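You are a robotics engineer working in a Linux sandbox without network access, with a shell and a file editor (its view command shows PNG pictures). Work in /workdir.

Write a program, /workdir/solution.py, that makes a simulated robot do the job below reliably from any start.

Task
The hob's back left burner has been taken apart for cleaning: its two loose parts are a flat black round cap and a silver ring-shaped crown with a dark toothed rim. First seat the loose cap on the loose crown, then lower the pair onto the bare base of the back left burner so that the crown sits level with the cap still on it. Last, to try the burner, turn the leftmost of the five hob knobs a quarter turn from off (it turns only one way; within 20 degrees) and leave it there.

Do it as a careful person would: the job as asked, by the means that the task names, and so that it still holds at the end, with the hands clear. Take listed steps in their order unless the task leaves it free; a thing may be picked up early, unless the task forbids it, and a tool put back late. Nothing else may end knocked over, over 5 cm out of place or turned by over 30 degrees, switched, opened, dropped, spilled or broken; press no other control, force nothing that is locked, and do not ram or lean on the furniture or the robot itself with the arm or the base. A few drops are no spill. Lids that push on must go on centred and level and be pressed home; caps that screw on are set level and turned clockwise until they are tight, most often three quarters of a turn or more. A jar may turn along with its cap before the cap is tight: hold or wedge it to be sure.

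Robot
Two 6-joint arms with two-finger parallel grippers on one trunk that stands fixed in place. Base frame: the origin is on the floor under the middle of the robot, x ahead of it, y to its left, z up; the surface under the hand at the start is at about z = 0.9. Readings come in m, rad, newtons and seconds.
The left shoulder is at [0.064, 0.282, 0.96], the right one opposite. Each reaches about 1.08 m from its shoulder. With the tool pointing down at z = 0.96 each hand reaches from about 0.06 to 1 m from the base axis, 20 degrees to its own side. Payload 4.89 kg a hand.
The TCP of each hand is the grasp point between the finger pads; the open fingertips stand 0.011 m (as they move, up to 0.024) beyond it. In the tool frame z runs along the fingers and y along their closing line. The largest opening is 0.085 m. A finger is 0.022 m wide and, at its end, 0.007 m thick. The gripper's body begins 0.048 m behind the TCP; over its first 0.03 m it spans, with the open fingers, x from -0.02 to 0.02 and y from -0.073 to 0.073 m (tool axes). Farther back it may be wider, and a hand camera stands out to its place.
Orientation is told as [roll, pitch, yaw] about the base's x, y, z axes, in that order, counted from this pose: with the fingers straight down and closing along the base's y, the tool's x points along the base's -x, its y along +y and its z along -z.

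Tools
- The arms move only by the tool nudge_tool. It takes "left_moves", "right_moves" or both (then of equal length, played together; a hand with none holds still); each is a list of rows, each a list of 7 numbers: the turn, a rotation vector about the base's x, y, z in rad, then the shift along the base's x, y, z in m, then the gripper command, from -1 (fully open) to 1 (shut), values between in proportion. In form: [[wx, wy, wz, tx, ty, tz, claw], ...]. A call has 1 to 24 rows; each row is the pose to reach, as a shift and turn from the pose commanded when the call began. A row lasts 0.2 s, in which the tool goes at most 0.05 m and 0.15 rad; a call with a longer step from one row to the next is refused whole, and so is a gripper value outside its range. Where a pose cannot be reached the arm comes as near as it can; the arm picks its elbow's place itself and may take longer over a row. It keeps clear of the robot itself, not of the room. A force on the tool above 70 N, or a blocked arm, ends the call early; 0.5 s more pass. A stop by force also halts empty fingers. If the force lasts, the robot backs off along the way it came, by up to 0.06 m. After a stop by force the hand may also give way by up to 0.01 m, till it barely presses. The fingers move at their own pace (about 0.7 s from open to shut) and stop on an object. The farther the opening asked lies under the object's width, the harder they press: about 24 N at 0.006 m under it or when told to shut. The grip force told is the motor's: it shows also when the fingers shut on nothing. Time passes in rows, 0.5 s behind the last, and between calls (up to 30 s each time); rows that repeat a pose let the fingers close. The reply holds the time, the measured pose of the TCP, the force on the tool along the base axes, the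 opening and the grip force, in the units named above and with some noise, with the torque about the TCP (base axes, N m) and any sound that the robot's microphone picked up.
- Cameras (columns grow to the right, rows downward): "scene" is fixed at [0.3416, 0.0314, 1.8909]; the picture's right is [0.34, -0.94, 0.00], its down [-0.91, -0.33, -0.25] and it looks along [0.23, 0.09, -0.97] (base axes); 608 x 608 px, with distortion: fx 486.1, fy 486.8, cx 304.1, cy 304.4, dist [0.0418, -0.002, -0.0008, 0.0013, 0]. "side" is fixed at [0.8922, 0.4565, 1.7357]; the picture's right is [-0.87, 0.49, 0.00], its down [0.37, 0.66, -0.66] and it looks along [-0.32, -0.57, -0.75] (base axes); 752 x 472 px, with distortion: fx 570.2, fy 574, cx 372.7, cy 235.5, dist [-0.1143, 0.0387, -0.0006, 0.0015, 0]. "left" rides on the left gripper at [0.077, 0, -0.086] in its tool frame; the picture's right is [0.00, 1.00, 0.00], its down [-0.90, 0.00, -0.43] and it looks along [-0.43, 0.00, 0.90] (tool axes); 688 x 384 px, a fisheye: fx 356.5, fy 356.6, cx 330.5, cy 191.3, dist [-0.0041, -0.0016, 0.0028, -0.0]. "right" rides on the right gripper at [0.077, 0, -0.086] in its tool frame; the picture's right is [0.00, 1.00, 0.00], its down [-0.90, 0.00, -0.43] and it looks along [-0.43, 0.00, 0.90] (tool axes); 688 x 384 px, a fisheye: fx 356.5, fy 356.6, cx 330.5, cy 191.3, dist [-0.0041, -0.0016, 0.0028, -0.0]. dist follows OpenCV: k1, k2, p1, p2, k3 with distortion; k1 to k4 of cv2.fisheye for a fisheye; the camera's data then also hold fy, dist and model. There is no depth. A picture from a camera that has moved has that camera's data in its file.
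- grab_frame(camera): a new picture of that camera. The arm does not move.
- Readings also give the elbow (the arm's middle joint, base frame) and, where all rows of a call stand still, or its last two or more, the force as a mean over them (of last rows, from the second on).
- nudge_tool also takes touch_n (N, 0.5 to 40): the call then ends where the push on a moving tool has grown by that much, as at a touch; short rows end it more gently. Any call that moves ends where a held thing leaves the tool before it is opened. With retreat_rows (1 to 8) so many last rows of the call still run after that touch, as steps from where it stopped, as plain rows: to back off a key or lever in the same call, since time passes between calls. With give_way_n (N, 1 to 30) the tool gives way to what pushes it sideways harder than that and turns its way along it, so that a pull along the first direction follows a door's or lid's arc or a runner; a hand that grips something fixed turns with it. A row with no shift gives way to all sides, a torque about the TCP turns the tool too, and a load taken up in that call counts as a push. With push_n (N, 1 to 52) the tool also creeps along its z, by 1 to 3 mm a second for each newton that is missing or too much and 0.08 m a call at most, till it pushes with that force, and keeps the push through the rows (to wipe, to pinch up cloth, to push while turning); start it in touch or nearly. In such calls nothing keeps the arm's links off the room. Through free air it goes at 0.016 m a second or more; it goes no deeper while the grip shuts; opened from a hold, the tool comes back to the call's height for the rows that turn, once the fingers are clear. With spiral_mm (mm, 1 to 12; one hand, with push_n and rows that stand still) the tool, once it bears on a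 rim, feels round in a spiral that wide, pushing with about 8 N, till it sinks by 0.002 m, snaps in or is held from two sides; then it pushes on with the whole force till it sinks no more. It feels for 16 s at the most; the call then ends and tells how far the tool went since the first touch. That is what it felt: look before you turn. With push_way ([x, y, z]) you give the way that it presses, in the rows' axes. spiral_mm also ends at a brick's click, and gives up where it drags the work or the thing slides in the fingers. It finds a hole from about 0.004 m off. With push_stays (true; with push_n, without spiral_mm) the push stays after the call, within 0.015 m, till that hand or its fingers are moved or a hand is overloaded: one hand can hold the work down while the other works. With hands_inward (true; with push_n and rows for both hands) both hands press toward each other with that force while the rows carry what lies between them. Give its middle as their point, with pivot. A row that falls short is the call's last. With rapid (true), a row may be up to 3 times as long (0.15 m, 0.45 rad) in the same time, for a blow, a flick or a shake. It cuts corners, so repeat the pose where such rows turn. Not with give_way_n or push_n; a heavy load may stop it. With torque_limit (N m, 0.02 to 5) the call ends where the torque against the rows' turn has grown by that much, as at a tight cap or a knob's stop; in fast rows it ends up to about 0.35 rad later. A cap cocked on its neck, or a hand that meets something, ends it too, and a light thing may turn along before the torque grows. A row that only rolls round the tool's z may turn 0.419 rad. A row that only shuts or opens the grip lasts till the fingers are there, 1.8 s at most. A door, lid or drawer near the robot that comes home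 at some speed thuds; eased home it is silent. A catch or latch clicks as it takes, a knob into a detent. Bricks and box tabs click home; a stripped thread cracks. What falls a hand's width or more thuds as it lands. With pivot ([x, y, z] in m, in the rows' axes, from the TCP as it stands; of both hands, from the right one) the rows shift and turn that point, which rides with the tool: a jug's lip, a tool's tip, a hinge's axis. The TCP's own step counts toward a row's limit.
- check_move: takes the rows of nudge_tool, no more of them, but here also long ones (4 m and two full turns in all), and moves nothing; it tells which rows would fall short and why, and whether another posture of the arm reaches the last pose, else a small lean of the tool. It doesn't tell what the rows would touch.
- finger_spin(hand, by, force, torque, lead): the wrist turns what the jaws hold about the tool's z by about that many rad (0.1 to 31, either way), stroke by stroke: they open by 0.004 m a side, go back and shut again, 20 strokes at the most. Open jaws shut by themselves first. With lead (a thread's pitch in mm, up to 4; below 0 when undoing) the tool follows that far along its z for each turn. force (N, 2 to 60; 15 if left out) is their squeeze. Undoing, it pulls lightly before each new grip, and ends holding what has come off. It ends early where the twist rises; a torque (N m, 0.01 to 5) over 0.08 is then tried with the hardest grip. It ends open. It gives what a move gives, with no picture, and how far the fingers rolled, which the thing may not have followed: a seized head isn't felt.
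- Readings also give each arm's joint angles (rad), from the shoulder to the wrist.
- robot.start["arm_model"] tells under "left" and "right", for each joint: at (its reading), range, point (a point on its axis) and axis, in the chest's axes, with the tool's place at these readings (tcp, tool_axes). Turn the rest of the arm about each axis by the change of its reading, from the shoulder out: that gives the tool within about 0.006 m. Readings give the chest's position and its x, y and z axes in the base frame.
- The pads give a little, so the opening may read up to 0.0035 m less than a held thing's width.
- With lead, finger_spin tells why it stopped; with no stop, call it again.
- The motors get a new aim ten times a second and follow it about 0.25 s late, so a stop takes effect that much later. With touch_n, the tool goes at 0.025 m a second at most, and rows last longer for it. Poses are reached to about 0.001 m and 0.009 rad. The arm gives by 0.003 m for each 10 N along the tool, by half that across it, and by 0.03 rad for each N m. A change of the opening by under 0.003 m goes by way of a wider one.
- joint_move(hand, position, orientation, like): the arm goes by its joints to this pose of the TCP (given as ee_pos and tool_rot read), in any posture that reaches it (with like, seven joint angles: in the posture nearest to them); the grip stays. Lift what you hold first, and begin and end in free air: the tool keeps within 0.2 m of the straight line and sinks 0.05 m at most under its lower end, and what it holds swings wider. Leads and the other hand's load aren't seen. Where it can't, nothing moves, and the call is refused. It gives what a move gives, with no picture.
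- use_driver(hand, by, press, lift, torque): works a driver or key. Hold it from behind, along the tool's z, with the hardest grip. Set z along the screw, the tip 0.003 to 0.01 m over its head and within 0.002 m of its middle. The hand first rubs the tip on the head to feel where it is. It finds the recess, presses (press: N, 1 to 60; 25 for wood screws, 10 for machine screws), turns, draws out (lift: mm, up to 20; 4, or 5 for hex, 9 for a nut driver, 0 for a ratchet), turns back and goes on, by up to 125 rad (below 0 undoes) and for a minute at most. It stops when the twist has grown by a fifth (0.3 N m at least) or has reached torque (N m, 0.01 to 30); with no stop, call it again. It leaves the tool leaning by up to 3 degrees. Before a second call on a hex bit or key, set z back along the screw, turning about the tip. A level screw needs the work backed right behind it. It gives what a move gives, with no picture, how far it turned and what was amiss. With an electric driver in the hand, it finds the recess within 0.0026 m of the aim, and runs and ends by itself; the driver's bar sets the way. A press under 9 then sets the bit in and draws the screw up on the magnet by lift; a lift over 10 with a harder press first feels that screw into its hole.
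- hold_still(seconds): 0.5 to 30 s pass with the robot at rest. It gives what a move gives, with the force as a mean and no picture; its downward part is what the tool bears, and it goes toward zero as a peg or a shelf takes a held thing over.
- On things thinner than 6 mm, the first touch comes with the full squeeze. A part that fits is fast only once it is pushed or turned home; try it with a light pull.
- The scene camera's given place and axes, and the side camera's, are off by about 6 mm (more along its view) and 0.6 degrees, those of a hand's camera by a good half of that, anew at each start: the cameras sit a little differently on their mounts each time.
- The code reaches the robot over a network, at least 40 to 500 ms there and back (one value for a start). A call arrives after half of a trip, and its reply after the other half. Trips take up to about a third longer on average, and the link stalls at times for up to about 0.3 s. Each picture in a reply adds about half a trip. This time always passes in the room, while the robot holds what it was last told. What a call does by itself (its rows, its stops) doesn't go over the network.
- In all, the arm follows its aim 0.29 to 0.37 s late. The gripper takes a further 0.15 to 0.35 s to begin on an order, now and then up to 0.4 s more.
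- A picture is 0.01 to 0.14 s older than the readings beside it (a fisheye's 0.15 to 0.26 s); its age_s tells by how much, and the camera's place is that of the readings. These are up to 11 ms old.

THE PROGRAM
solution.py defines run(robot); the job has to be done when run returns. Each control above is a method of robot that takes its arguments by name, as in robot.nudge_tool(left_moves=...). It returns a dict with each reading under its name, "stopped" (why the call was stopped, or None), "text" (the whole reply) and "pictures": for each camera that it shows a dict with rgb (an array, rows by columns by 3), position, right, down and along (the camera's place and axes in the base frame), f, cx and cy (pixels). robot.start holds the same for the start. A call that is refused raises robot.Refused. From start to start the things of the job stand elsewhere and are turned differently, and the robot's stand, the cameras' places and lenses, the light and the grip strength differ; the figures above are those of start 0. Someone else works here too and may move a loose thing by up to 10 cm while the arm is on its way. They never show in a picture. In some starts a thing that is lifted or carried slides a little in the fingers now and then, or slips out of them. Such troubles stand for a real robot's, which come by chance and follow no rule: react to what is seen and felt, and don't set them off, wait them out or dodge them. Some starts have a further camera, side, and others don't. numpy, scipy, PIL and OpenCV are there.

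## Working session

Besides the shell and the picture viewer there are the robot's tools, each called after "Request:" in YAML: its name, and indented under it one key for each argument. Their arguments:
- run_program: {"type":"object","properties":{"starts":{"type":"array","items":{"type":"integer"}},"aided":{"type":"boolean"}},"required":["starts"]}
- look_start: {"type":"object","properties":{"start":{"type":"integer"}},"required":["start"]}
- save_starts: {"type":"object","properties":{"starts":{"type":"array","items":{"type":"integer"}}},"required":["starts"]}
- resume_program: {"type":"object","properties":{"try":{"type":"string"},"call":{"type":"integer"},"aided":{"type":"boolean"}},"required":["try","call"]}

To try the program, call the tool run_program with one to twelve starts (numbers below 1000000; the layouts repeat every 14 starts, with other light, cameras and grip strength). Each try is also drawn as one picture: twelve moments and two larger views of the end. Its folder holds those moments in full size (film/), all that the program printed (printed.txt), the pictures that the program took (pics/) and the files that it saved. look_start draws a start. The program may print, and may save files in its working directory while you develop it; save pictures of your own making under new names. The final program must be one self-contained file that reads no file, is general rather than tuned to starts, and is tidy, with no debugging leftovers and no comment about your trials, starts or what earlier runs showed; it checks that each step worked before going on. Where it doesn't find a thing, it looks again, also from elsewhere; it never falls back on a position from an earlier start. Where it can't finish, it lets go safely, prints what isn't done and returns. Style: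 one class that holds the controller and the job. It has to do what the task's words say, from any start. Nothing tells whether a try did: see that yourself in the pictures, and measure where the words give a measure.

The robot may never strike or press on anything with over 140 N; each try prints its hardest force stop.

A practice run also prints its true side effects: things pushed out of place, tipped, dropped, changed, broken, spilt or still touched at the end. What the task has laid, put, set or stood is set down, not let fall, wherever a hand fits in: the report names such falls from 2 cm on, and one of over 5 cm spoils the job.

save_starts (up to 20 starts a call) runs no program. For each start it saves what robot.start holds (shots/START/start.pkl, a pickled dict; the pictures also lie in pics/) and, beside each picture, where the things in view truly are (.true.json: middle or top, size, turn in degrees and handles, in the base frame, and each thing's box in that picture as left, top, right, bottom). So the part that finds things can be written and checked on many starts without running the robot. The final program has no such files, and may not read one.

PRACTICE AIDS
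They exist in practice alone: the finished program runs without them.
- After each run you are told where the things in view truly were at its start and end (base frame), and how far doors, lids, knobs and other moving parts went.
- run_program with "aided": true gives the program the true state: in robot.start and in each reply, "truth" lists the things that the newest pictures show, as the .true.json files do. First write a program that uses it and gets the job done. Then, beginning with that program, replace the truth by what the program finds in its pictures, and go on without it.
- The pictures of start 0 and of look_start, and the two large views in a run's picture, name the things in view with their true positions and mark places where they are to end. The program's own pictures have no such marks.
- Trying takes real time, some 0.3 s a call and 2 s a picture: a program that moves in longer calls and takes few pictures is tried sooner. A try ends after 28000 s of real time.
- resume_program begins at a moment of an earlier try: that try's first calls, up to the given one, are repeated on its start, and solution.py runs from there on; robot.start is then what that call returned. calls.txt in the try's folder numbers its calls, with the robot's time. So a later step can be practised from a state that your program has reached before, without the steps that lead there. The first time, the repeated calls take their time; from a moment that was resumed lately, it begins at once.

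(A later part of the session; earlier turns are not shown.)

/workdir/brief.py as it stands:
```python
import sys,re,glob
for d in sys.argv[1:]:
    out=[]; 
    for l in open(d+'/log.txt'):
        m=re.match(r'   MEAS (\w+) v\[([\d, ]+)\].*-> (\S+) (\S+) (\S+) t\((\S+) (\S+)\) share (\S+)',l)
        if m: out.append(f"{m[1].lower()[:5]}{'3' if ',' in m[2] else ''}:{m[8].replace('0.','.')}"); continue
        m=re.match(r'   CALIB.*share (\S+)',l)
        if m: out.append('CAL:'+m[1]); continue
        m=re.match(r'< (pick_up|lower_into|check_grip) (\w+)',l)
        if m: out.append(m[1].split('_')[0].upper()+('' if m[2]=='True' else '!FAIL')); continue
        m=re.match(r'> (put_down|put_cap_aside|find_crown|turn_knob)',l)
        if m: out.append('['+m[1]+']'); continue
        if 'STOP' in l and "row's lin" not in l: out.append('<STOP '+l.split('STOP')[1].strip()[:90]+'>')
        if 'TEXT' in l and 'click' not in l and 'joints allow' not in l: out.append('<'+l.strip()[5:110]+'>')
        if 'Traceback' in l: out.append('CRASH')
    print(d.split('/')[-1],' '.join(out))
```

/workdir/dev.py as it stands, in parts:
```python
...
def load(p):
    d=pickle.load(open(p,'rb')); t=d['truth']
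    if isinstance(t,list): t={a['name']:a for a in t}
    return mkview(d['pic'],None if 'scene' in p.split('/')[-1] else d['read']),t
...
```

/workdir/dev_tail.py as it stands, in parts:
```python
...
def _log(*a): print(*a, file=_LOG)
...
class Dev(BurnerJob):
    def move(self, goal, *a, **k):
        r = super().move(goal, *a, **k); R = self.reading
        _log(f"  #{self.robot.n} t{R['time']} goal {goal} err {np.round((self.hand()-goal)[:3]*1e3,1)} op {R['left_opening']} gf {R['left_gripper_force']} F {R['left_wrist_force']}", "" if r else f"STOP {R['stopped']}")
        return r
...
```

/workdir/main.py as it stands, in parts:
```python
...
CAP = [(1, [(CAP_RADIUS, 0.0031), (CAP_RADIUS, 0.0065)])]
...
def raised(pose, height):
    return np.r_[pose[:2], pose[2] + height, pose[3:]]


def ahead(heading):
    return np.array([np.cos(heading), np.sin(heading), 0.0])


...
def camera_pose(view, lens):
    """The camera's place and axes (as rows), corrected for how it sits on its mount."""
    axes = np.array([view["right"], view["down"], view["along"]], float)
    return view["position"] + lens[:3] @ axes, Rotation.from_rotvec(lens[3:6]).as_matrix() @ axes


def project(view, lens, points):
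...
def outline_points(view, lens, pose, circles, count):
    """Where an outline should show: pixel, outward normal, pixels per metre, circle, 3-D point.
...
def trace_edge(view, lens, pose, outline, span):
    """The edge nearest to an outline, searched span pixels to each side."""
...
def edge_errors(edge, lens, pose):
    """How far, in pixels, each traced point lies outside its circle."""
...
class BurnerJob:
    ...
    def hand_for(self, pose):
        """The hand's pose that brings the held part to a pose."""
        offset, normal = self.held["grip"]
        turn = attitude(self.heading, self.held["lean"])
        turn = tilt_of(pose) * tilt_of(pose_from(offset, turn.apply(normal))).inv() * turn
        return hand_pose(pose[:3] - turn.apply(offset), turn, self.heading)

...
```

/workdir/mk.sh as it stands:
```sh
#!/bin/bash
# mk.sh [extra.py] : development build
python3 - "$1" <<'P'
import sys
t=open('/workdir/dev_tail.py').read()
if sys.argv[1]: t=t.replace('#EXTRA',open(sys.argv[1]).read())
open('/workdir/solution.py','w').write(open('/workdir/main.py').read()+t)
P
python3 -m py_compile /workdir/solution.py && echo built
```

Request:
run_program:
  starts: [4,6,7,8,12,24,27]
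  aided: true

```text
start 4: the program ran to its end; ended at 171 s after 106 calls; force stops 0; side effects: none; picture: runs/010_start4/film.png
truly, at the start (base frame, m): medium burner cap middle [0.409, -0.095, 0.904], turned -90.0 degrees; back left burner crown top [0.45, 0.1, 0.916], turned -90.0 degrees; medium burner crown middle [0.45, 0.1, 0.908], turned -90.0 degrees; back left burner knob middle [0.569, -0.053, 0.916], turned to 0.0 degrees (shut 0.0, open 150.0); middle burner knob middle [0.569, -0.185, 0.916], turned to 0.0 degrees (shut 0.0, open 150.0); front left burner knob middle [0.569, -0.119, 0.916], turned to 0.0 degrees (shut 0.0, open 150.0); front right burner knob middle [0.569, -0.251, 0.916], turned to 0.0 degrees (shut 0.0, open 150.0); back right burner knob middle [0.569, -0.317, 0.916], turned to 0.0 degrees (shut 0.0, open 150.0); small saucepan middle [0.739, -0.194, 0.996], turned -175.0 degrees; small burner cap middle [0.698, 0.018, 0.935], turned -90.0 degrees; small burner crown middle [0.698, 0.019, 0.926], turned -90.0 degrees; egg middle [0.805, -0.148, 0.975], turned 42.0 degrees
truly, at the end (base frame, m): medium burner cap middle [0.903, 0.026, 0.935], turned -89.0 degrees; back left burner crown top [0.903, 0.025, 0.934], turned -90.0 degrees; medium burner crown middle [0.903, 0.025, 0.926], turned -90.0 degrees; back left burner knob middle [0.569, -0.053, 0.916], turned to 89.8 degrees (shut 0.0, open 150.0); striped tea towel middle [0.666, 0.28, 0.911]; small burner cap middle [0.698, 0.018, 0.935], turned -90.0 degrees; small burner crown middle [0.698, 0.019, 0.926], turned -90.0 degrees; front left burner knob middle [0.569, -0.119, 0.916], turned to 0.0 degrees (shut 0.0, open 150.0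)
truly, parts that move: back left burner knob turns from 0 (shut) to 150 (open) degrees: 0 at the start, 0 to 89.8 on the way, 89.8 at the end; middle burner knob turns from 0 (shut) to 150 (open) degrees: 0 at the start, 0 to 0 on the way, 0 at the end; front left burner knob turns from 0 (shut) to 150 (open) degrees: 0 at the start, 0 to 0 on the way, 0 at the end; front right burner knob turns from 0 (shut) to 150 (open) degrees: 0 at the start, 0 to 0 on the way, 0 at the end; back right burner knob turns from 0 (shut) to 150 (open) degrees: 0 at the start, 0 to 0 on the way, 0 at the end; pepper grinder head turns from 0 (shut) to 360 (open) degrees: 0 at the start, 0 to 0 on the way, 0 at the end; salt grinder head turns from 0 (shut) to 360 (open) degrees: -0 at the start, -0 to -0 on the way, -0 at the end; kitchen timer dial turns from 0 (shut) to 355 (open) degrees: 0 at the start, 0 to 0 on the way, 0 at the end
Done: the burner is together and its knob is turned a quarter turn.

start 6: the program ran to its end; ended at 174 s after 107 calls; force stops 0; side effects: none; picture: runs/010_start6/film.png
truly, at the start (base frame, m): medium burner cap middle [0.411, -0.028, 0.904], turned -12.0 degrees; back left burner crown top [0.45, 0.15, 0.916], turned -90.0 degrees; medium burner crown middle [0.45, 0.15, 0.908], turned -90.0 degrees; back left burner knob middle [0.569, -0.003, 0.916], turned to 0.0 degrees (shut 0.0, open 150.0); front right burner knob middle [0.569, -0.201, 0.916], turned to 0.0 degrees (shut 0.0, open 150.0); middle burner knob middle [0.569, -0.135, 0.916], turned to 0.0 degrees (shut 0.0, open 150.0); back right burner knob middle [0.569, -0.267, 0.916], turned to 0.0 degrees (shut 0.0, open 150.0); front left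 burner knob middle [0.569, -0.069, 0.916], turned to 0.0 degrees (shut 0.0, open 150.0); striped tea towel middle [0.666, 0.33, 0.911]; small burner cap middle [0.699, 0.068, 0.935], turned -90.0 degrees; small burner crown middle [0.699, 0.068, 0.926], turned -90.0 degrees; small saucepan middle [0.739, -0.145, 0.996], turned -176.0 degrees
truly, at the end (base frame, m): medium burner cap middle [0.904, 0.077, 0.935], turned -12.0 degrees; back left burner crown top [0.904, 0.076, 0.934], turned -90.0 degrees; medium burner crown middle [0.904, 0.076, 0.926], turned -90.0 degrees; back left burner knob middle [0.569, -0.003, 0.916], turned to 89.8 degrees (shut 0.0, open 150.0); striped tea towel middle [0.666, 0.33, 0.911]; small burner cap middle [0.699, 0.068, 0.935], turned -90.0 degrees; small burner crown middle [0.699, 0.068, 0.926], turned -90.0 degrees; front left burner knob middle [0.569, -0.069, 0.916], turned to 0.0 degrees (shut 0.0, open 150.0); middle burner knob middle [0.569, -0.135, 0.916], turned to 0.0 degrees (shut 0.0, open 150.0)
truly, parts that move: back left burner knob turns from 0 (shut) to 150 (open) degrees: 0 at the start, 0 to 89.8 on the way, 89.8 at the end; front right burner knob turns from 0 (shut) to 150 (open) degrees: 0 at the start, 0 to 0 on the way, 0 at the end; middle burner knob turns from 0 (shut) to 150 (open) degrees: 0 at the start, 0 to 0 on the way, 0 at the end; back right burner knob turns from 0 (shut) to 150 (open) degrees: 0 at the start, 0 to 0 on the way, 0 at the end; front left burner knob turns from 0 (shut) to 150 (open) degrees: 0 at the start, 0 to 0 on the way, 0 at the end; pepper grinder head turns from 0 (shut) to 360 (open) degrees: 0 at the start, 0 to 0 on the way, 0 at the end; salt grinder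 head turns from 0 (shut) to 360 (open) degrees: -0 at the start, -0 to -0 on the way, -0 at the end; kitchen timer dial turns from 0 (shut) to 355 (open) degrees: 0 at the start, 0 to 0 on the way, 0 at the end
Done: the burner is together and its knob is turned a quarter turn.

start 7: the program ran to its end; ended at 200 s after 106 calls; force stops 0; side effects: none; picture: runs/010_start7/film.png
truly, at the start (base frame, m): medium burner cap middle [0.479, -0.057, 0.904], turned -139.0 degrees; back left burner crown top [0.45, 0.1, 0.916], turned -90.0 degrees; medium burner crown middle [0.45, 0.1, 0.908], turned -90.0 degrees; back left burner knob middle [0.569, -0.053, 0.916], turned to 0.0 degrees (shut 0.0, open 150.0); front left burner knob middle [0.569, -0.119, 0.916], turned to 0.0 degrees (shut 0.0, open 150.0); middle burner knob middle [0.569, -0.185, 0.916], turned to 0.0 degrees (shut 0.0, open 150.0); front right burner knob middle [0.569, -0.251, 0.916], turned to 0.0 degrees (shut 0.0, open 150.0); small burner cap middle [0.698, 0.018, 0.935], turned -90.0 degrees; striped tea towel middle [0.666, 0.28, 0.911]; small burner crown middle [0.698, 0.019, 0.926], turned -90.0 degrees; back right burner knob middle [0.569, -0.317, 0.916], turned to 0.0 degrees (shut 0.0, open 150.0)
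truly, at the end (base frame, m): medium burner cap middle [0.904, 0.027, 0.935], turned -139.0 degrees; back left burner crown top [0.903, 0.027, 0.934], turned -90.0 degrees; medium burner crown middle [0.903, 0.027, 0.926], turned -90.0 degrees; back left burner knob middle [0.569, -0.053, 0.916], turned to 90.3 degrees (shut 0.0, open 150.0); striped tea towel middle [0.666, 0.28, 0.911]; small burner cap middle [0.698, 0.018, 0.935], turned -90.0 degrees; small burner crown middle [0.698, 0.019, 0.926], turned -90.0 degrees; top narrow unit drawer middle [0.59, 0.275, 0.778], slid to 0.0 (shut 0.0, open 0.66); front left burner knob middle [0.569, -0.119, 0.916], turned to 0.0 degrees (shut 0.0, open 150.0)
truly, parts that move: back left burner knob turns from 0 (shut) to 150 (open) degrees: 0 at the start, 0 to 90.3 on the way, 90.3 at the end; front left burner knob turns from 0 (shut) to 150 (open) degrees: 0 at the start, 0 to 0 on the way, 0 at the end; middle burner knob turns from 0 (shut) to 150 (open) degrees: 0 at the start, 0 to 0 on the way, 0 at the end; front right burner knob turns from 0 (shut) to 150 (open) degrees: 0 at the start, 0 to 0 on the way, 0 at the end; back right burner knob turns from 0 (shut) to 150 (open) degrees: 0 at the start, 0 to 0 on the way, 0 at the end; top narrow unit drawer slides from 0 (shut) to 660 (open) mm: 0 at the start, 0 to 0 on the way, 0 at the end; second narrow unit drawer slides from 0 (shut) to 660 (open) mm: 0 at the start, 0 to 0 on the way, 0 at the end; pepper grinder head turns from 0 (shut) to 360 (open) degrees: 0 at the start, 0 to 0 on the way, 0 at the end
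Done: the burner is together and its knob is turned a quarter turn.

start 8: the program ran to its end; ended at 205 s after 107 calls; force stops 0; side effects: none; picture: runs/010_start8/film.png
truly, at the start (base frame, m): medium burner cap middle [0.412, 0.001, 0.904], turned -61.0 degrees; back left burner crown top [0.45, 0.15, 0.916], turned -90.0 degrees; medium burner crown middle [0.45, 0.15, 0.908], turned -90.0 degrees; back left burner knob middle [0.569, -0.003, 0.916], turned to 0.0 degrees (shut 0.0, open 150.0); front right burner knob middle [0.569, -0.201, 0.916], turned to 0.0 degrees (shut 0.0, open 150.0); back right burner knob middle [0.569, -0.267, 0.916], turned to 0.0 degrees (shut 0.0, open 150.0); middle burner knob middle [0.569, -0.135, 0.916], turned to 0.0 degrees (shut 0.0, open 150.0); front left burner knob middle [0.569, -0.069, 0.916], turned to 0.0 degrees (shut 0.0, open 150.0); striped tea towel middle [0.666, 0.33, 0.911]; small saucepan middle [0.739, -0.145, 0.996], turned -176.0 degrees; small burner cap middle [0.699, 0.068, 0.935], turned -90.0 degrees; egg middle [0.824, -0.165, 0.975], turned 148.0 degrees; small burner crown middle [0.699, 0.068, 0.926], turned -90.0 degrees; egg middle [0.805, -0.098, 0.975], turned 42.0 degrees; wok burner cap middle [0.803, -0.136, 0.932], turned -90.0 degrees; wok burner crown middle [0.803, -0.136, 0.924], turned -90.0 degrees
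truly, at the end (base frame, m): medium burner cap middle [0.904, 0.077, 0.935], turned -61.0 degrees; back left burner crown top [0.904, 0.076, 0.934], turned -90.0 degrees; medium burner crown middle [0.904, 0.076, 0.926], turned -90.0 degrees; back left burner knob middle [0.569, -0.003, 0.916], turned to 90.2 degrees (shut 0.0, open 150.0); striped tea towel middle [0.666, 0.33, 0.911]; small burner cap middle [0.699, 0.068, 0.935], turned -90.0 degrees; small burner crown middle [0.699, 0.068, 0.926], turned -90.0 degrees; front left burner knob middle [0.569, -0.069, 0.916], turned to 0.0 degrees (shut 0.0, open 150.0); middle burner knob middle [0.569, -0.135, 0.916], turned to 0.0 degrees (shut 0.0, open 150.0)
truly, parts that move: back left burner knob turns from 0 (shut) to 150 (open) degrees: 0 at the start, 0 to 90.2 on the way, 90.2 at the end; front right burner knob turns from 0 (shut) to 150 (open) degrees: 0 at the start, 0 to 0 on the way, 0 at the end; back right burner knob turns from 0 (shut) to 150 (open) degrees: 0 at the start, 0 to 0 on the way, 0 at the end; middle burner knob turns from 0 (shut) to 150 (open) degrees: 0 at the start, 0 to 0 on the way, 0 at the end; front left burner knob turns from 0 (shut) to 150 (open) degrees: 0 at the start, 0 to 0 on the way, 0 at the end; pepper grinder head turns from 0 (shut) to 360 (open) degrees: 0 at the start, 0 to 0 on the way, 0 at the end; salt grinder head turns from 0 (shut) to 360 (open) degrees: -0 at the start, -0 to -0 on the way, -0 at the end; kitchen timer dial turns from 0 (shut) to 355 (open) degrees: 0 at the start, 0 to 0 on the way, 0 at the end
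Done: the burner is together and its knob is turned a quarter turn.

start 12: the program ran to its end; ended at 198 s after 107 calls; force stops 0; side effects: none; picture: runs/010_start12/film.png
truly, at the start (base frame, m): medium burner cap middle [0.373, -0.105, 0.904], turned -121.0 degrees; back left burner crown top [0.45, 0.15, 0.916], turned -90.0 degrees; medium burner crown middle [0.45, 0.15, 0.908], turned -90.0 degrees; back left burner knob middle [0.569, -0.003, 0.916], turned to 0.0 degrees (shut 0.0, open 150.0); front right burner knob middle [0.569, -0.201, 0.916], turned to 0.0 degrees (shut 0.0, open 150.0); back right burner knob middle [0.569, -0.267, 0.916], turned to 0.0 degrees (shut 0.0, open 150.0); middle burner knob middle [0.569, -0.135, 0.916], turned to 0.0 degrees (shut 0.0, open 150.0); front left burner knob middle [0.569, -0.069, 0.916], turned to 0.0 degrees (shut 0.0, open 150.0); small saucepan middle [0.739, -0.145, 0.996], turned -176.0 degrees; egg middle [0.824, -0.165, 0.975], turned 148.0 degrees; egg middle [0.805, -0.098, 0.975], turned 42.0 degrees; wok burner cap middle [0.803, -0.136, 0.932], turned -90.0 degrees; wok burner crown middle [0.803, -0.136, 0.924], turned -90.0 degrees; centre pan support middle [0.807, -0.135, 0.927], turned -90.0 degrees; right pan support middle [0.807, -0.343, 0.927], turned -90.0 degrees; small burner cap middle [0.699, 0.068, 0.935], turned -90.0 degrees
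truly, at the end (base frame, m): medium burner cap middle [0.905, 0.077, 0.935], turned -118.0 degrees; back left burner crown top [0.904, 0.076, 0.934], turned -84.0 degrees; medium burner crown middle [0.904, 0.076, 0.926], turned -84.0 degrees; back left burner knob middle [0.569, -0.003, 0.916], turned to 89.4 degrees (shut 0.0, open 150.0); striped tea towel middle [0.666, 0.33, 0.911]; small burner cap middle [0.699, 0.068, 0.935], turned -90.0 degrees; small burner crown middle [0.699, 0.068, 0.926], turned -90.0 degrees; front left burner knob middle [0.569, -0.069, 0.916], turned to 0.0 degrees (shut 0.0, open 150.0); middle burner knob middle [0.569, -0.135, 0.916], turned to 0.0 degrees (shut 0.0, open 150.0)
truly, parts that move: back left burner knob turns from 0 (shut) to 150 (open) degrees: 0 at the start, 0 to 89.4 on the way, 89.4 at the end; front right burner knob turns from 0 (shut) to 150 (open) degrees: 0 at the start, 0 to 0 on the way, 0 at the end; back right burner knob turns from 0 (shut) to 150 (open) degrees: 0 at the start, 0 to 0 on the way, 0 at the end; middle burner knob turns from 0 (shut) to 150 (open) degrees: 0 at the start, 0 to 0 on the way, 0 at the end; front left burner knob turns from 0 (shut) to 150 (open) degrees: 0 at the start, 0 to 0 on the way, 0 at the end; pepper grinder head turns from 0 (shut) to 360 (open) degrees: 0 at the start, 0 to 0 on the way, 0 at the end; salt grinder head turns from 0 (shut) to 360 (open) degrees: -0 at the start, -0 to -0 on the way, -0 at the end; top wide unit pan drawer slides from 0 (shut) to 660 (open) mm: 0 at the start, 0 to 0 on the way, 0 at the end
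Done: the burner is together and its knob is turned a quarter turn.

start 24: the program ran to its end; ended at 173 s after 106 calls; force stops 0; side effects: none; picture: runs/010_start24/film.png
truly, at the start (base frame, m): medium burner cap middle [0.4, -0.179, 0.904], turned 29.0 degrees; back left burner crown top [0.45, 0.05, 0.916], turned -90.0 degrees; medium burner crown middle [0.45, 0.05, 0.908], turned -90.0 degrees; back left burner knob middle [0.569, -0.103, 0.916], turned to 0.0 degrees (shut 0.0, open 150.0); middle burner knob middle [0.569, -0.235, 0.916], turned to 0.0 degrees (shut 0.0, open 150.0); front left burner knob middle [0.569, -0.169, 0.916], turned to 0.0 degrees (shut 0.0, open 150.0); front right burner knob middle [0.569, -0.301, 0.916], turned to 0.0 degrees (shut 0.0, open 150.0); back right burner knob middle [0.569, -0.367, 0.916], turned to 0.0 degrees (shut 0.0, open 150.0); striped tea towel middle [0.666, 0.23, 0.911]; small burner cap middle [0.698, -0.032, 0.935], turned -90.0 degrees
truly, at the end (base frame, m): medium burner cap middle [0.902, -0.023, 0.935], turned 28.0 degrees; back left burner crown top [0.903, -0.024, 0.934], turned -91.0 degrees; medium burner crown middle [0.903, -0.024, 0.926], turned -91.0 degrees; back left burner knob middle [0.569, -0.103, 0.916], turned to 89.9 degrees (shut 0.0, open 150.0); striped tea towel middle [0.666, 0.23, 0.911]; small burner cap middle [0.698, -0.032, 0.935], turned -90.0 degrees; left pan support middle [0.38, 0.555, 0.922], turned 0.0 degrees; small burner crown middle [0.698, -0.032, 0.926], turned -90.0 degrees
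truly, parts that move: back left burner knob turns from 0 (shut) to 150 (open) degrees: 0 at the start, 0 to 90 on the way, 89.9 at the end; middle burner knob turns from 0 (shut) to 150 (open) degrees: 0 at the start, 0 to 0 on the way, 0 at the end; front left burner knob turns from 0 (shut) to 150 (open) degrees: 0 at the start, 0 to 0 on the way, 0 at the end; front right burner knob turns from 0 (shut) to 150 (open) degrees: 0 at the start, 0 to 0 on the way, 0 at the end; back right burner knob turns from 0 (shut) to 150 (open) degrees: 0 at the start, 0 to 0 on the way, 0 at the end; pepper grinder head turns from 0 (shut) to 360 (open) degrees: 0 at the start, 0 to 0 on the way, 0 at the end; salt grinder head turns from 0 (shut) to 360 (open) degrees: -0 at the start, -0 to -0 on the way, -0 at the end; kitchen timer dial turns from 0 (shut) to 355 (open) degrees: 0 at the start, 0 to 0 on the way, 0 at the end
Done: the burner is together and its knob is turned a quarter turn.

start 27: the program ran to its end; ended at 174 s after 106 calls; force stops 0; side effects: none; picture: runs/010_start27/film.png
truly, at the start (base frame, m): medium burner cap middle [0.344, -0.131, 0.904], turned -136.0 degrees; back left burner crown top [0.45, 0.05, 0.916], turned -90.0 degrees; medium burner crown middle [0.45, 0.05, 0.908], turned -90.0 degrees; back left burner knob middle [0.569, -0.103, 0.916], turned to 0.0 degrees (shut 0.0, open 150.0); middle burner knob middle [0.569, -0.235, 0.916], turned to 0.0 degrees (shut 0.0, open 150.0); front right burner knob middle [0.569, -0.301, 0.916], turned to 0.0 degrees (shut 0.0, open 150.0); front left burner knob middle [0.569, -0.169, 0.916], turned to 0.0 degrees (shut 0.0, open 150.0); back right burner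 knob middle [0.569, -0.367, 0.916], turned to 0.0 degrees (shut 0.0, open 150.0); small saucepan middle [0.738, -0.245, 0.996], turned -176.0 degrees; egg middle [0.805, -0.198, 0.975], turned 42.0 degrees; egg middle [0.824, -0.265, 0.975], turned 148.0 degrees; small burner cap middle [0.698, -0.032, 0.935], turned -90.0 degrees; wok burner cap middle [0.803, -0.236, 0.932], turned -90.0 degrees; small burner crown middle [0.698, -0.032, 0.926], turned -90.0 degrees; wok burner crown middle [0.803, -0.236, 0.924], turned -90.0 degrees; centre pan support middle [0.807, -0.235, 0.927], turned -90.0 degrees
truly, at the end (base frame, m): medium burner cap middle [0.902, -0.023, 0.935], turned -137.0 degrees; back left burner crown top [0.903, -0.024, 0.934], turned -90.0 degrees; medium burner crown middle [0.903, -0.024, 0.926], turned -90.0 degrees; back left burner knob middle [0.569, -0.103, 0.916], turned to 90.5 degrees (shut 0.0, open 150.0); striped tea towel middle [0.666, 0.23, 0.911]; small burner cap middle [0.698, -0.032, 0.935], turned -90.0 degrees; left pan support middle [0.38, 0.555, 0.922], turned 0.0 degrees; small burner crown middle [0.698, -0.032, 0.926], turned -90.0 degrees
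truly, parts that move: back left burner knob turns from 0 (shut) to 150 (open) degrees: 0 at the start, 0 to 90.5 on the way, 90.5 at the end; middle burner knob turns from 0 (shut) to 150 (open) degrees: 0 at the start, 0 to 0 on the way, 0 at the end; front right burner knob turns from 0 (shut) to 150 (open) degrees: 0 at the start, 0 to 0 on the way, 0 at the end; front left burner knob turns from 0 (shut) to 150 (open) degrees: 0 at the start, 0 to 0 on the way, 0 at the end; back right burner knob turns from 0 (shut) to 150 (open) degrees: 0 at the start, 0 to 0 on the way, 0 at the end; pepper grinder head turns from 0 (shut) to 360 (open) degrees: 0 at the start, 0 to 0 on the way, 0 at the end; salt grinder head turns from 0 (shut) to 360 (open) degrees: -0 at the start, -0 to -0 on the way, -0 at the end; top wide unit pan drawer slides from 0 (shut) to 660 (open) mm: 0 at the start, 0 to 0 on the way, 0 at the end
Done: the burner is together and its knob is turned a quarter turn.
```

```bash
cd /workdir && python3 brief.py runs/010_*
```

```text
010_start12 CAL:0.99 base3:.88 cap3:.79 cap:.78 cap:.71 PICK cap:.90 CHECK crown:1.00 LOWER cap3:.59 pair3:.88 pair:.96 pair:.96 PICK pair:.98 CHECK LOWER cap3:.82 pair3:.97 [turn_knob] knob:.76 knob:.87
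010_start24 CAL:0.97 base3:.97 cap3:.90 cap:.86 cap:.88 PICK cap:.88 CHECK crown:1.00 LOWER cap3:.76 pair3:.88 pair:.85 pair:.94 PICK pair:.99 CHECK LOWER cap3:.86 pair3:.94 [turn_knob] knob:.71 knob:.89
010_start27 CAL:0.98 base3:.97 cap3:.81 cap:.75 cap:.75 PICK cap:.86 CHECK crown:1.00 LOWER cap3:.68 pair3:.89 pair:.54 pair:.94 PICK pair:.99 CHECK LOWER cap3:.83 pair3:.98 [turn_knob] knob:.76 knob:.89
010_start4 CAL:0.98 base3:.98 cap3:.88 cap:.82 cap:.81 PICK cap:.89 CHECK crown:1.00 LOWER cap3:.46 pair3:.86 pair:.85 pair:.94 PICK pair:.97 CHECK LOWER cap3:.72 pair3:.94 [turn_knob] knob:.72 knob:.90
010_start6 CAL:0.99 base3:.93 cap3:.84 cap:.90 cap:.96 PICK cap:.93 CHECK crown:1.00 LOWER cap3:.71 pair3:.88 pair:.76 pair:.97 PICK pair:1.00 CHECK LOWER cap3:.86 pair3:1.00 [turn_knob] knob:.74 knob:.89
010_start7 CAL:0.97 base3:.99 cap3:.70 cap:.85 cap:.85 PICK cap:.85 CHECK crown:1.00 LOWER cap3:.57 pair3:.90 pair:.96 pair:.97 PICK pair:1.00 CHECK LOWER cap3:.82 pair3:1.00 [turn_knob] knob:.71 knob:.90
010_start8 CAL:0.99 base3:.96 cap3:.89 cap:.88 cap:.88 PICK cap:.88 CHECK crown:1.00 LOWER cap3:.69 pair3:.87 pair:.99 pair:.99 PICK pair:1.00 CHECK LOWER cap3:.82 pair3:.99 [turn_knob] knob:.68 knob:.89
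```

View /workdir/runs/010_start24/film.png

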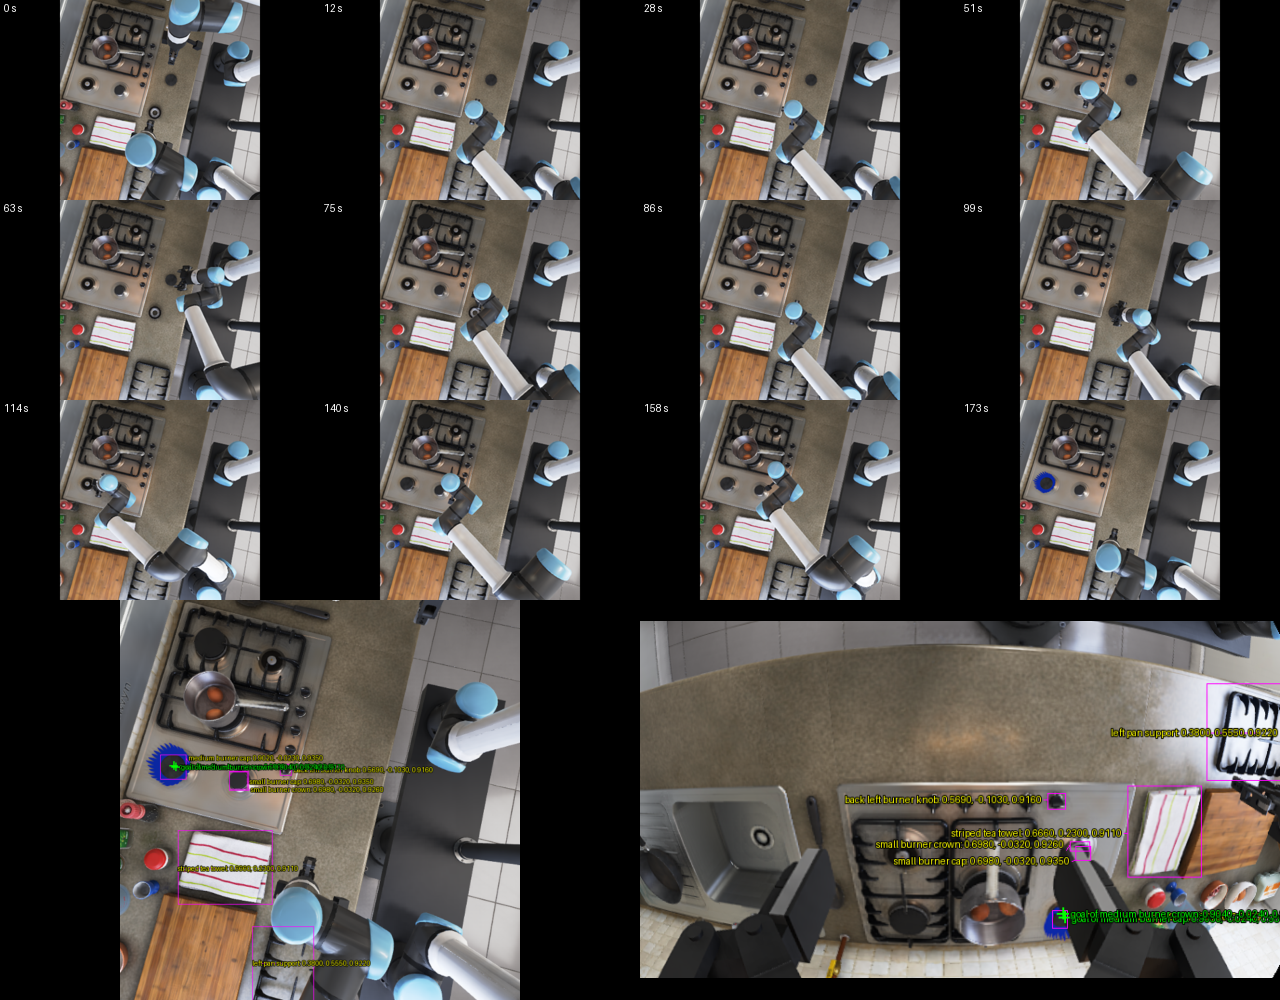

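```bash
cd /workdir && cat > off.py <<'E'
import re,pickle,glob,cv2,numpy as np
import main as M
np.set_printoptions(precision=4,suppress=True,linewidth=200)
_c={}
def views(run):
    if run not in _c: _c[run]={v['n']:v for v in pickle.load(open(f'runs/{run}/views.pkl','rb'))}
    return _c[run]
def view(run,n):
    v=dict(views(run)[n]); rgb=cv2.imread(f'runs/{run}/v{n:03d}.png')[:,:,::-1]
    v['rgb']=rgb; v['gray']=rgb.mean(2,dtype=np.float32)/255+0.02; return v
def meas(run):
    out=[]
    for l in open(f'runs/{run}/log.txt'):
        m=re.match(r'   MEAS (\w+) v\[([\d, ]+)\] guess (\S+) (\S+) (\S+) t\((\S+) (\S+)\) -> (\S+) (\S+) (\S+) t\((\S+) (\S+)\) share (\S+)',l)
        if m:
            f=[float(x) for x in m.groups()[2:]]
            P=lambda a:np.r_[a[:3],np.radians(a[3:5])]
            out.append(dict(run=run,kind=m[1],ns=[int(x) for x in m[2].split(',')],guess=P(f[:5]),pose=P(f[5:10]),share=f[10]))
    return out
def runs(pat='0[01][089]_*'):
    return sorted(d.split('/')[1] for d in glob.glob('runs/'+pat) if glob.glob(d+'/views.pkl'))
def overlay(v,lens,shape,pose,z=4,half=None,span=2.5):
    px=np.concatenate([M.outline_points(v,lens,pose,c,90)[0] for s,c in shape])
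    c=(px.min(0)+px.max(0))/2; half=half or int((px.max(0)-px.min(0)).max()/2+14)
    x0,y0=int(c[0]-half),int(c[1]-half)
    img=(255*(v['rgb']/255.)**0.55).astype(np.uint8)[:,:,::-1]
    z=420/(2*half)
    A=np.array([[z,0,-x0*z],[0,z,-y0*z]],float)
    im=cv2.warpAffine(img,A,(420,420),flags=cv2.INTER_CUBIC)
    for o in shape:
        e=M.trace_edge(v,lens,pose,o,span); err=M.edge_errors(e,lens,pose)
        eye,ax=M.camera_pose(v,lens); p=M.project(v,lens,eye+e['rays']@ax)
        for q,r in zip(p,err): cv2.circle(im,tuple(int(round(k)) for k in (q-[x0,y0])*z),1,(0,255,0) if abs(r)<1.2 else (0,0,255),-1)
    for q in px: im[int(np.clip((q[1]-y0)*z,0,419)),int(np.clip((q[0]-x0)*z,0,419))]=(255,255,0)
    return im
def sheet(ims,cols,out):
    while len(ims)%cols: ims.append(0*ims[0])
    cv2.imwrite(out,np.vstack([np.hstack(ims[i:i+cols]) for i in range(0,len(ims),cols)]))
E
cat > o1.py <<'E'
from off import *
ims=[]
for run in ['010_start4','010_start27','010_start7']:
    m=[m for m in meas(run) if m['kind']=='PAIR' and len(m['ns'])==3][0]
    for n in m['ns']:
        v=view(run,n); ims.append(overlay(v,v['lens'],M.PAIR,m['pose'],span=4))
    print(run,m['pose'],v['truth'].get('medium burner crown',{}).get('centre'),v['worktop'])
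sheet(ims,3,'my/o1.png')
E
python3 o1.py
```

```text
010_start4 [ 0.4499  0.1012  0.9004  0.014  -0.0017] [0.45, 0.1, 0.908] 0.9003872490087105
010_start27 [0.4501 0.0495 0.9003 0.0052 0.0035] [0.45, 0.05, 0.908] 0.9004379700133323
010_start7 [ 0.45    0.1011  0.9001  0.0087 -0.0035] [0.45, 0.1, 0.908] 0.8998441386669147
```

View /workdir/my/o1.png

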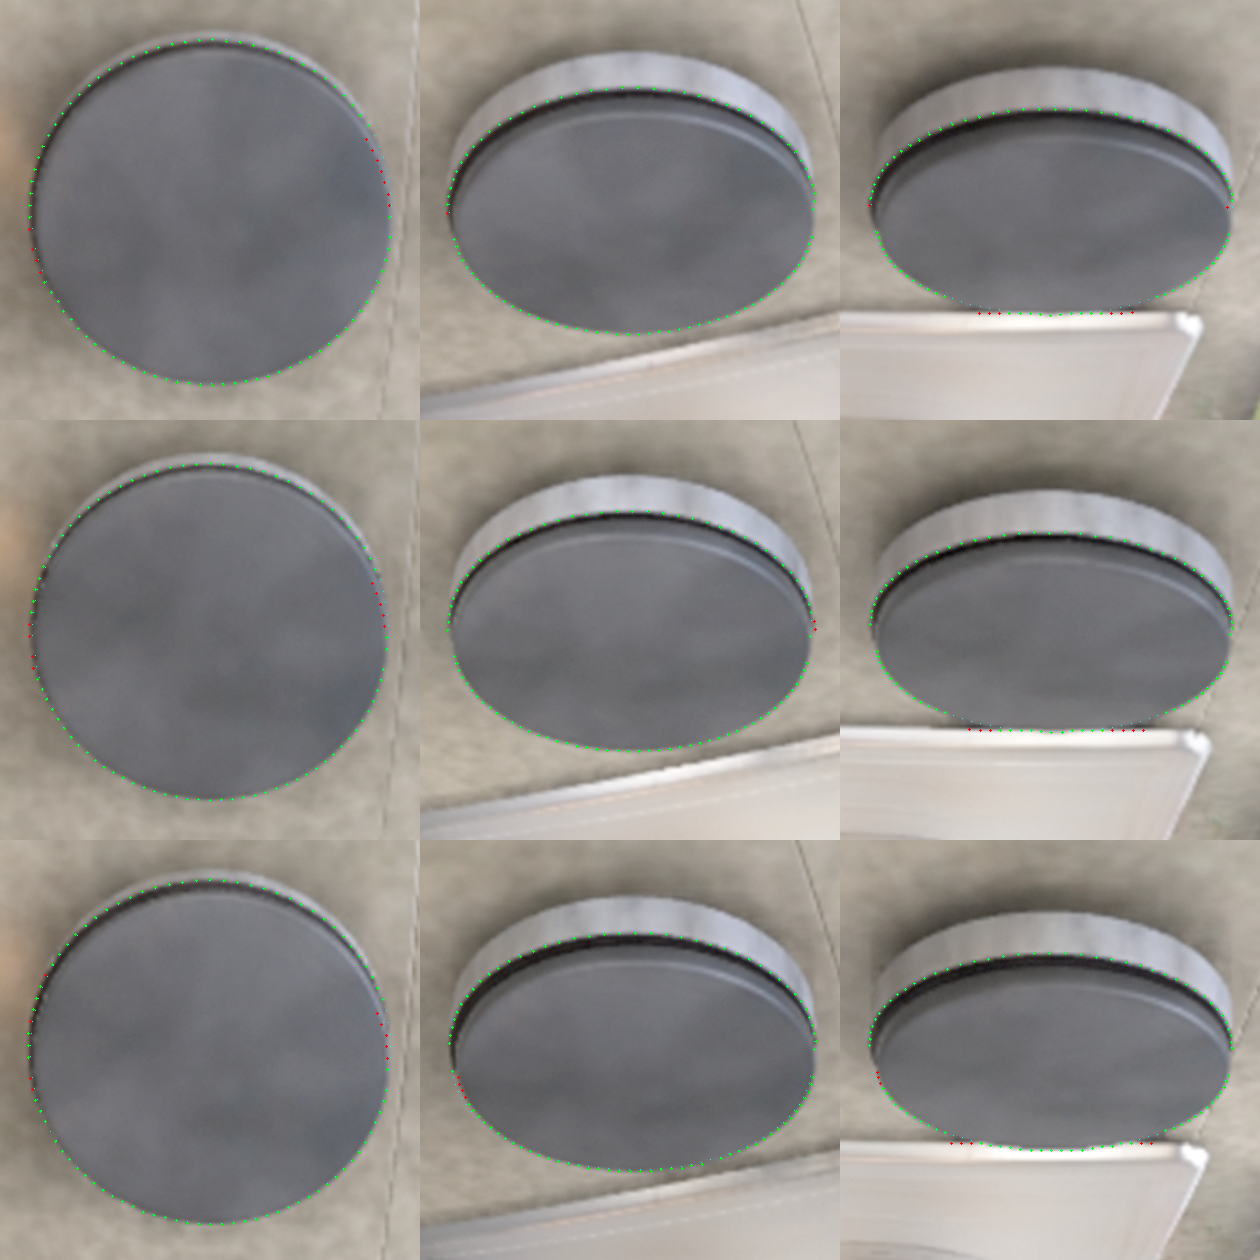

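```bash
cd /workdir && cat > x1.py <<'E'
# forced misplacements of the cap
_Dev0 = Dev
class Dev(_Dev0):
    def __init__(self, robot):
        super().__init__(robot)
        self.rng = np.random.default_rng(int(robot.start["pictures"]["left"]["rgb"].sum()))
        self.offs = list(self.rng.permutation([0.0022, 0.003, 0.004, 0.006, 0.01, 0.02])[:4]) + [self.rng.choice([0.03, 0.04, 0.05])]
    def lower_into(self, seat):
        if self.held["shape"] is CAP and self.offs:
            off = np.r_[self.offs.pop(0) * ahead(self.rng.uniform(0, 2 * np.pi)), 0, 0]
            r = super().lower_into(seat + off)
            _log(f"   FORCE cap offset {off[:2]*1e3} sank {r}")
            if not r:
                if self.reading["left_opening"] < 0.07: return False
                self.move(self.hand_for(raised(seat + off, 0.004)), step=0.005)
            return True
        return super().lower_into(seat)
    def assemble_burner(self):
        for _ in range(3):
            try: return super().assemble_burner()
            except RuntimeError as e: _log("   FORCE again after", e)
    def seat_pair(self, pair):
        if self.offs:
            _log("   FORCE treat as cap")
            self.offs = []
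        return super().seat_pair(pair)
    def turn_knob(self): pass
E
./mk.sh x1.py
```

```text
built
```

Request:
run_program:
  starts: [4,6,7,8]
  aided: true

```text
start 4: the program ran to its end; ended at 1861 s after 1181 calls; force stops 0; side effects: none; picture: runs/011_start4/film.png
truly, at the start (base frame, m): medium burner cap middle [0.409, -0.095, 0.904], turned -90.0 degrees; back left burner crown top [0.45, 0.1, 0.916], turned -90.0 degrees; medium burner crown middle [0.45, 0.1, 0.908], turned -90.0 degrees; back left burner knob middle [0.569, -0.053, 0.916], turned to 0.0 degrees (shut 0.0, open 150.0); middle burner knob middle [0.569, -0.185, 0.916], turned to 0.0 degrees (shut 0.0, open 150.0); front left burner knob middle [0.569, -0.119, 0.916], turned to 0.0 degrees (shut 0.0, open 150.0); front right burner knob middle [0.569, -0.251, 0.916], turned to 0.0 degrees (shut 0.0, open 150.0); back right burner knob middle [0.569, -0.317, 0.916], turned to 0.0 degrees (shut 0.0, open 150.0); small saucepan middle [0.739, -0.194, 0.996], turned -175.0 degrees; small burner cap middle [0.698, 0.018, 0.935], turned -90.0 degrees; small burner crown middle [0.698, 0.019, 0.926], turned -90.0 degrees; egg middle [0.805, -0.148, 0.975], turned 42.0 degrees
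truly, at the end (base frame, m): medium burner cap middle [0.454, 0.09, 0.92], turned -90.0 degrees; back left burner crown top [0.45, 0.1, 0.916], turned -90.0 degrees; medium burner crown middle [0.45, 0.1, 0.908], turned -90.0 degrees; back left burner knob middle [0.569, -0.053, 0.916], turned to 0.0 degrees (shut 0.0, open 150.0); striped tea towel middle [0.666, 0.28, 0.911]; small burner cap middle [0.698, 0.018, 0.935], turned -90.0 degrees; small burner crown middle [0.698, 0.019, 0.926], turned -90.0 degrees; front left burner knob middle [0.569, -0.119, 0.916], turned to 0.0 degrees (shut 0.0, open 150.0)
truly, parts that move: back left burner knob turns from 0 (shut) to 150 (open) degrees: 0 at the start, 0 to 0 on the way, 0 at the end; middle burner knob turns from 0 (shut) to 150 (open) degrees: 0 at the start, 0 to 0 on the way, 0 at the end; front left burner knob turns from 0 (shut) to 150 (open) degrees: 0 at the start, 0 to 0 on the way, 0 at the end; front right burner knob turns from 0 (shut) to 150 (open) degrees: 0 at the start, 0 to 0 on the way, 0 at the end; back right burner knob turns from 0 (shut) to 150 (open) degrees: 0 at the start, 0 to 0 on the way, 0 at the end; pepper grinder head turns from 0 (shut) to 360 (open) degrees: 0 at the start, 0 to 0 on the way, 0 at the end; salt grinder head turns from 0 (shut) to 360 (open) degrees: -0 at the start, -0 to -0 on the way, -0 at the end; kitchen timer dial turns from 0 (shut) to 355 (open) degrees: 0 at the start, 0 to 0 on the way, 0 at the end
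Done: the burner is together and its knob is turned a quarter turn.

start 6: the program ran to its end; ended at 348 s after 212 calls; force stops 0; side effects: none; picture: runs/011_start6/film.png
truly, at the start (base frame, m): medium burner cap middle [0.411, -0.028, 0.904], turned -12.0 degrees; back left burner crown top [0.45, 0.15, 0.916], turned -90.0 degrees; medium burner crown middle [0.45, 0.15, 0.908], turned -90.0 degrees; back left burner knob middle [0.569, -0.003, 0.916], turned to 0.0 degrees (shut 0.0, open 150.0); front right burner knob middle [0.569, -0.201, 0.916], turned to 0.0 degrees (shut 0.0, open 150.0); middle burner knob middle [0.569, -0.135, 0.916], turned to 0.0 degrees (shut 0.0, open 150.0); back right burner knob middle [0.569, -0.267, 0.916], turned to 0.0 degrees (shut 0.0, open 150.0); front left burner knob middle [0.569, -0.069, 0.916], turned to 0.0 degrees (shut 0.0, open 150.0); striped tea towel middle [0.666, 0.33, 0.911]; small burner cap middle [0.699, 0.068, 0.935], turned -90.0 degrees; small burner crown middle [0.699, 0.068, 0.926], turned -90.0 degrees; small saucepan middle [0.739, -0.145, 0.996], turned -176.0 degrees
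truly, at the end (base frame, m): medium burner cap middle [0.904, 0.076, 0.935], turned 42.0 degrees; back left burner crown top [0.903, 0.076, 0.934], turned -89.0 degrees; medium burner crown middle [0.903, 0.076, 0.926], turned -89.0 degrees; back left burner knob middle [0.569, -0.003, 0.916], turned to 0.0 degrees (shut 0.0, open 150.0); striped tea towel middle [0.666, 0.33, 0.911]; small burner cap middle [0.699, 0.068, 0.935], turned -90.0 degrees; small burner crown middle [0.699, 0.068, 0.926], turned -90.0 degrees; front left burner knob middle [0.569, -0.069, 0.916], turned to 0.0 degrees (shut 0.0, open 150.0); middle burner knob middle [0.569, -0.135, 0.916], turned to 0.0 degrees (shut 0.0, open 150.0)
truly, parts that move: back left burner knob turns from 0 (shut) to 150 (open) degrees: 0 at the start, 0 to 0 on the way, 0 at the end; front right burner knob turns from 0 (shut) to 150 (open) degrees: 0 at the start, 0 to 0 on the way, 0 at the end; middle burner knob turns from 0 (shut) to 150 (open) degrees: 0 at the start, 0 to 0 on the way, 0 at the end; back right burner knob turns from 0 (shut) to 150 (open) degrees: 0 at the start, 0 to 0 on the way, 0 at the end; front left burner knob turns from 0 (shut) to 150 (open) degrees: 0 at the start, 0 to 0 on the way, 0 at the end; pepper grinder head turns from 0 (shut) to 360 (open) degrees: 0 at the start, 0 to 0 on the way, 0 at the end; salt grinder head turns from 0 (shut) to 360 (open) degrees: -0 at the start, -0 to -0 on the way, -0 at the end; kitchen timer dial turns from 0 (shut) to 355 (open) degrees: 0 at the start, 0 to 0 on the way, 0 at the end
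Done: the burner is together and its knob is turned a quarter turn.

start 7: the program ran to its end; ended at 2363 s after 1254 calls; force stops 0; side effects: none; picture: runs/011_start7/film.png
truly, at the start (base frame, m): medium burner cap middle [0.479, -0.057, 0.904], turned -139.0 degrees; back left burner crown top [0.45, 0.1, 0.916], turned -90.0 degrees; medium burner crown middle [0.45, 0.1, 0.908], turned -90.0 degrees; back left burner knob middle [0.569, -0.053, 0.916], turned to 0.0 degrees (shut 0.0, open 150.0); front left burner knob middle [0.569, -0.119, 0.916], turned to 0.0 degrees (shut 0.0, open 150.0); middle burner knob middle [0.569, -0.185, 0.916], turned to 0.0 degrees (shut 0.0, open 150.0); front right burner knob middle [0.569, -0.251, 0.916], turned to 0.0 degrees (shut 0.0, open 150.0); small burner cap middle [0.698, 0.018, 0.935], turned -90.0 degrees; striped tea towel middle [0.666, 0.28, 0.911]; small burner crown middle [0.698, 0.019, 0.926], turned -90.0 degrees; back right burner knob middle [0.569, -0.317, 0.916], turned to 0.0 degrees (shut 0.0, open 150.0)
truly, at the end (base frame, m): medium burner cap middle [0.456, 0.103, 0.92], turned -49.0 degrees; back left burner crown top [0.45, 0.1, 0.916], turned -90.0 degrees; medium burner crown middle [0.45, 0.1, 0.908], turned -90.0 degrees; back left burner knob middle [0.569, -0.053, 0.916], turned to 0.0 degrees (shut 0.0, open 150.0); striped tea towel middle [0.666, 0.28, 0.911]; small burner cap middle [0.698, 0.018, 0.935], turned -90.0 degrees; small burner crown middle [0.698, 0.019, 0.926], turned -90.0 degrees; top narrow unit drawer middle [0.59, 0.275, 0.778], slid to 0.0 (shut 0.0, open 0.66); front left burner knob middle [0.569, -0.119, 0.916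], turned to 0.0 degrees (shut 0.0, open 150.0)
truly, parts that move: back left burner knob turns from 0 (shut) to 150 (open) degrees: 0 at the start, 0 to 0 on the way, 0 at the end; front left burner knob turns from 0 (shut) to 150 (open) degrees: 0 at the start, 0 to 0 on the way, 0 at the end; middle burner knob turns from 0 (shut) to 150 (open) degrees: 0 at the start, 0 to 0 on the way, 0 at the end; front right burner knob turns from 0 (shut) to 150 (open) degrees: 0 at the start, 0 to 0 on the way, 0 at the end; back right burner knob turns from 0 (shut) to 150 (open) degrees: 0 at the start, 0 to 0 on the way, 0 at the end; top narrow unit drawer slides from 0 (shut) to 660 (open) mm: 0 at the start, 0 to 0 on the way, 0 at the end; second narrow unit drawer slides from 0 (shut) to 660 (open) mm: 0 at the start, 0 to 0 on the way, 0 at the end; pepper grinder head turns from 0 (shut) to 360 (open) degrees: 0 at the start, 0 to 0 on the way, 0 at the end
Done: the burner is together and its knob is turned a quarter turn.

start 8: the program ran to its end; ended at 2355 s after 1219 calls; force stops 0; side effects: none; picture: runs/011_start8/film.png
truly, at the start (base frame, m): medium burner cap middle [0.412, 0.001, 0.904], turned -61.0 degrees; back left burner crown top [0.45, 0.15, 0.916], turned -90.0 degrees; medium burner crown middle [0.45, 0.15, 0.908], turned -90.0 degrees; back left burner knob middle [0.569, -0.003, 0.916], turned to 0.0 degrees (shut 0.0, open 150.0); front right burner knob middle [0.569, -0.201, 0.916], turned to 0.0 degrees (shut 0.0, open 150.0); back right burner knob middle [0.569, -0.267, 0.916], turned to 0.0 degrees (shut 0.0, open 150.0); middle burner knob middle [0.569, -0.135, 0.916], turned to 0.0 degrees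 (shut 0.0, open 150.0); front left burner knob middle [0.569, -0.069, 0.916], turned to 0.0 degrees (shut 0.0, open 150.0); striped tea towel middle [0.666, 0.33, 0.911]; small saucepan middle [0.739, -0.145, 0.996], turned -176.0 degrees; small burner cap middle [0.699, 0.068, 0.935], turned -90.0 degrees; egg middle [0.824, -0.165, 0.975], turned 148.0 degrees; small burner crown middle [0.699, 0.068, 0.926], turned -90.0 degrees; egg middle [0.805, -0.098, 0.975], turned 42.0 degrees; wok burner cap middle [0.803, -0.136, 0.932], turned -90.0 degrees; wok burner crown middle [0.803, -0.136, 0.924], turned -90.0 degrees
truly, at the end (base frame, m): medium burner cap middle [0.443, 0.151, 0.92], turned -82.0 degrees; back left burner crown top [0.45, 0.15, 0.916], turned -90.0 degrees; medium burner crown middle [0.45, 0.15, 0.908], turned -90.0 degrees; back left burner knob middle [0.569, -0.003, 0.916], turned to 0.0 degrees (shut 0.0, open 150.0); striped tea towel middle [0.666, 0.33, 0.911]; small burner cap middle [0.699, 0.068, 0.935], turned -90.0 degrees; small burner crown middle [0.699, 0.068, 0.926], turned -90.0 degrees; front left burner knob middle [0.569, -0.069, 0.916], turned to 0.0 degrees (shut 0.0, open 150.0); middle burner knob middle [0.569, -0.135, 0.916], turned to 0.0 degrees (shut 0.0, open 150.0)
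truly, parts that move: back left burner knob turns from 0 (shut) to 150 (open) degrees: 0 at the start, 0 to 0 on the way, 0 at the end; front right burner knob turns from 0 (shut) to 150 (open) degrees: 0 at the start, 0 to 0 on the way, 0 at the end; back right burner knob turns from 0 (shut) to 150 (open) degrees: 0 at the start, 0 to 0 on the way, 0 at the end; middle burner knob turns from 0 (shut) to 150 (open) degrees: 0 at the start, 0 to 0 on the way, 0 at the end; front left burner knob turns from 0 (shut) to 150 (open) degrees: 0 at the start, 0 to 0 on the way, 0 at the end; pepper grinder head turns from 0 (shut) to 360 (open) degrees: 0 at the start, 0 to 0 on the way, 0 at the end; salt grinder head turns from 0 (shut) to 360 (open) degrees: -0 at the start, -0 to -0 on the way, -0 at the end; kitchen timer dial turns from 0 (shut) to 355 (open) degrees: 0 at the start, 0 to 0 on the way, 0 at the end
Done: the burner is together and its knob is turned a quarter turn.
```

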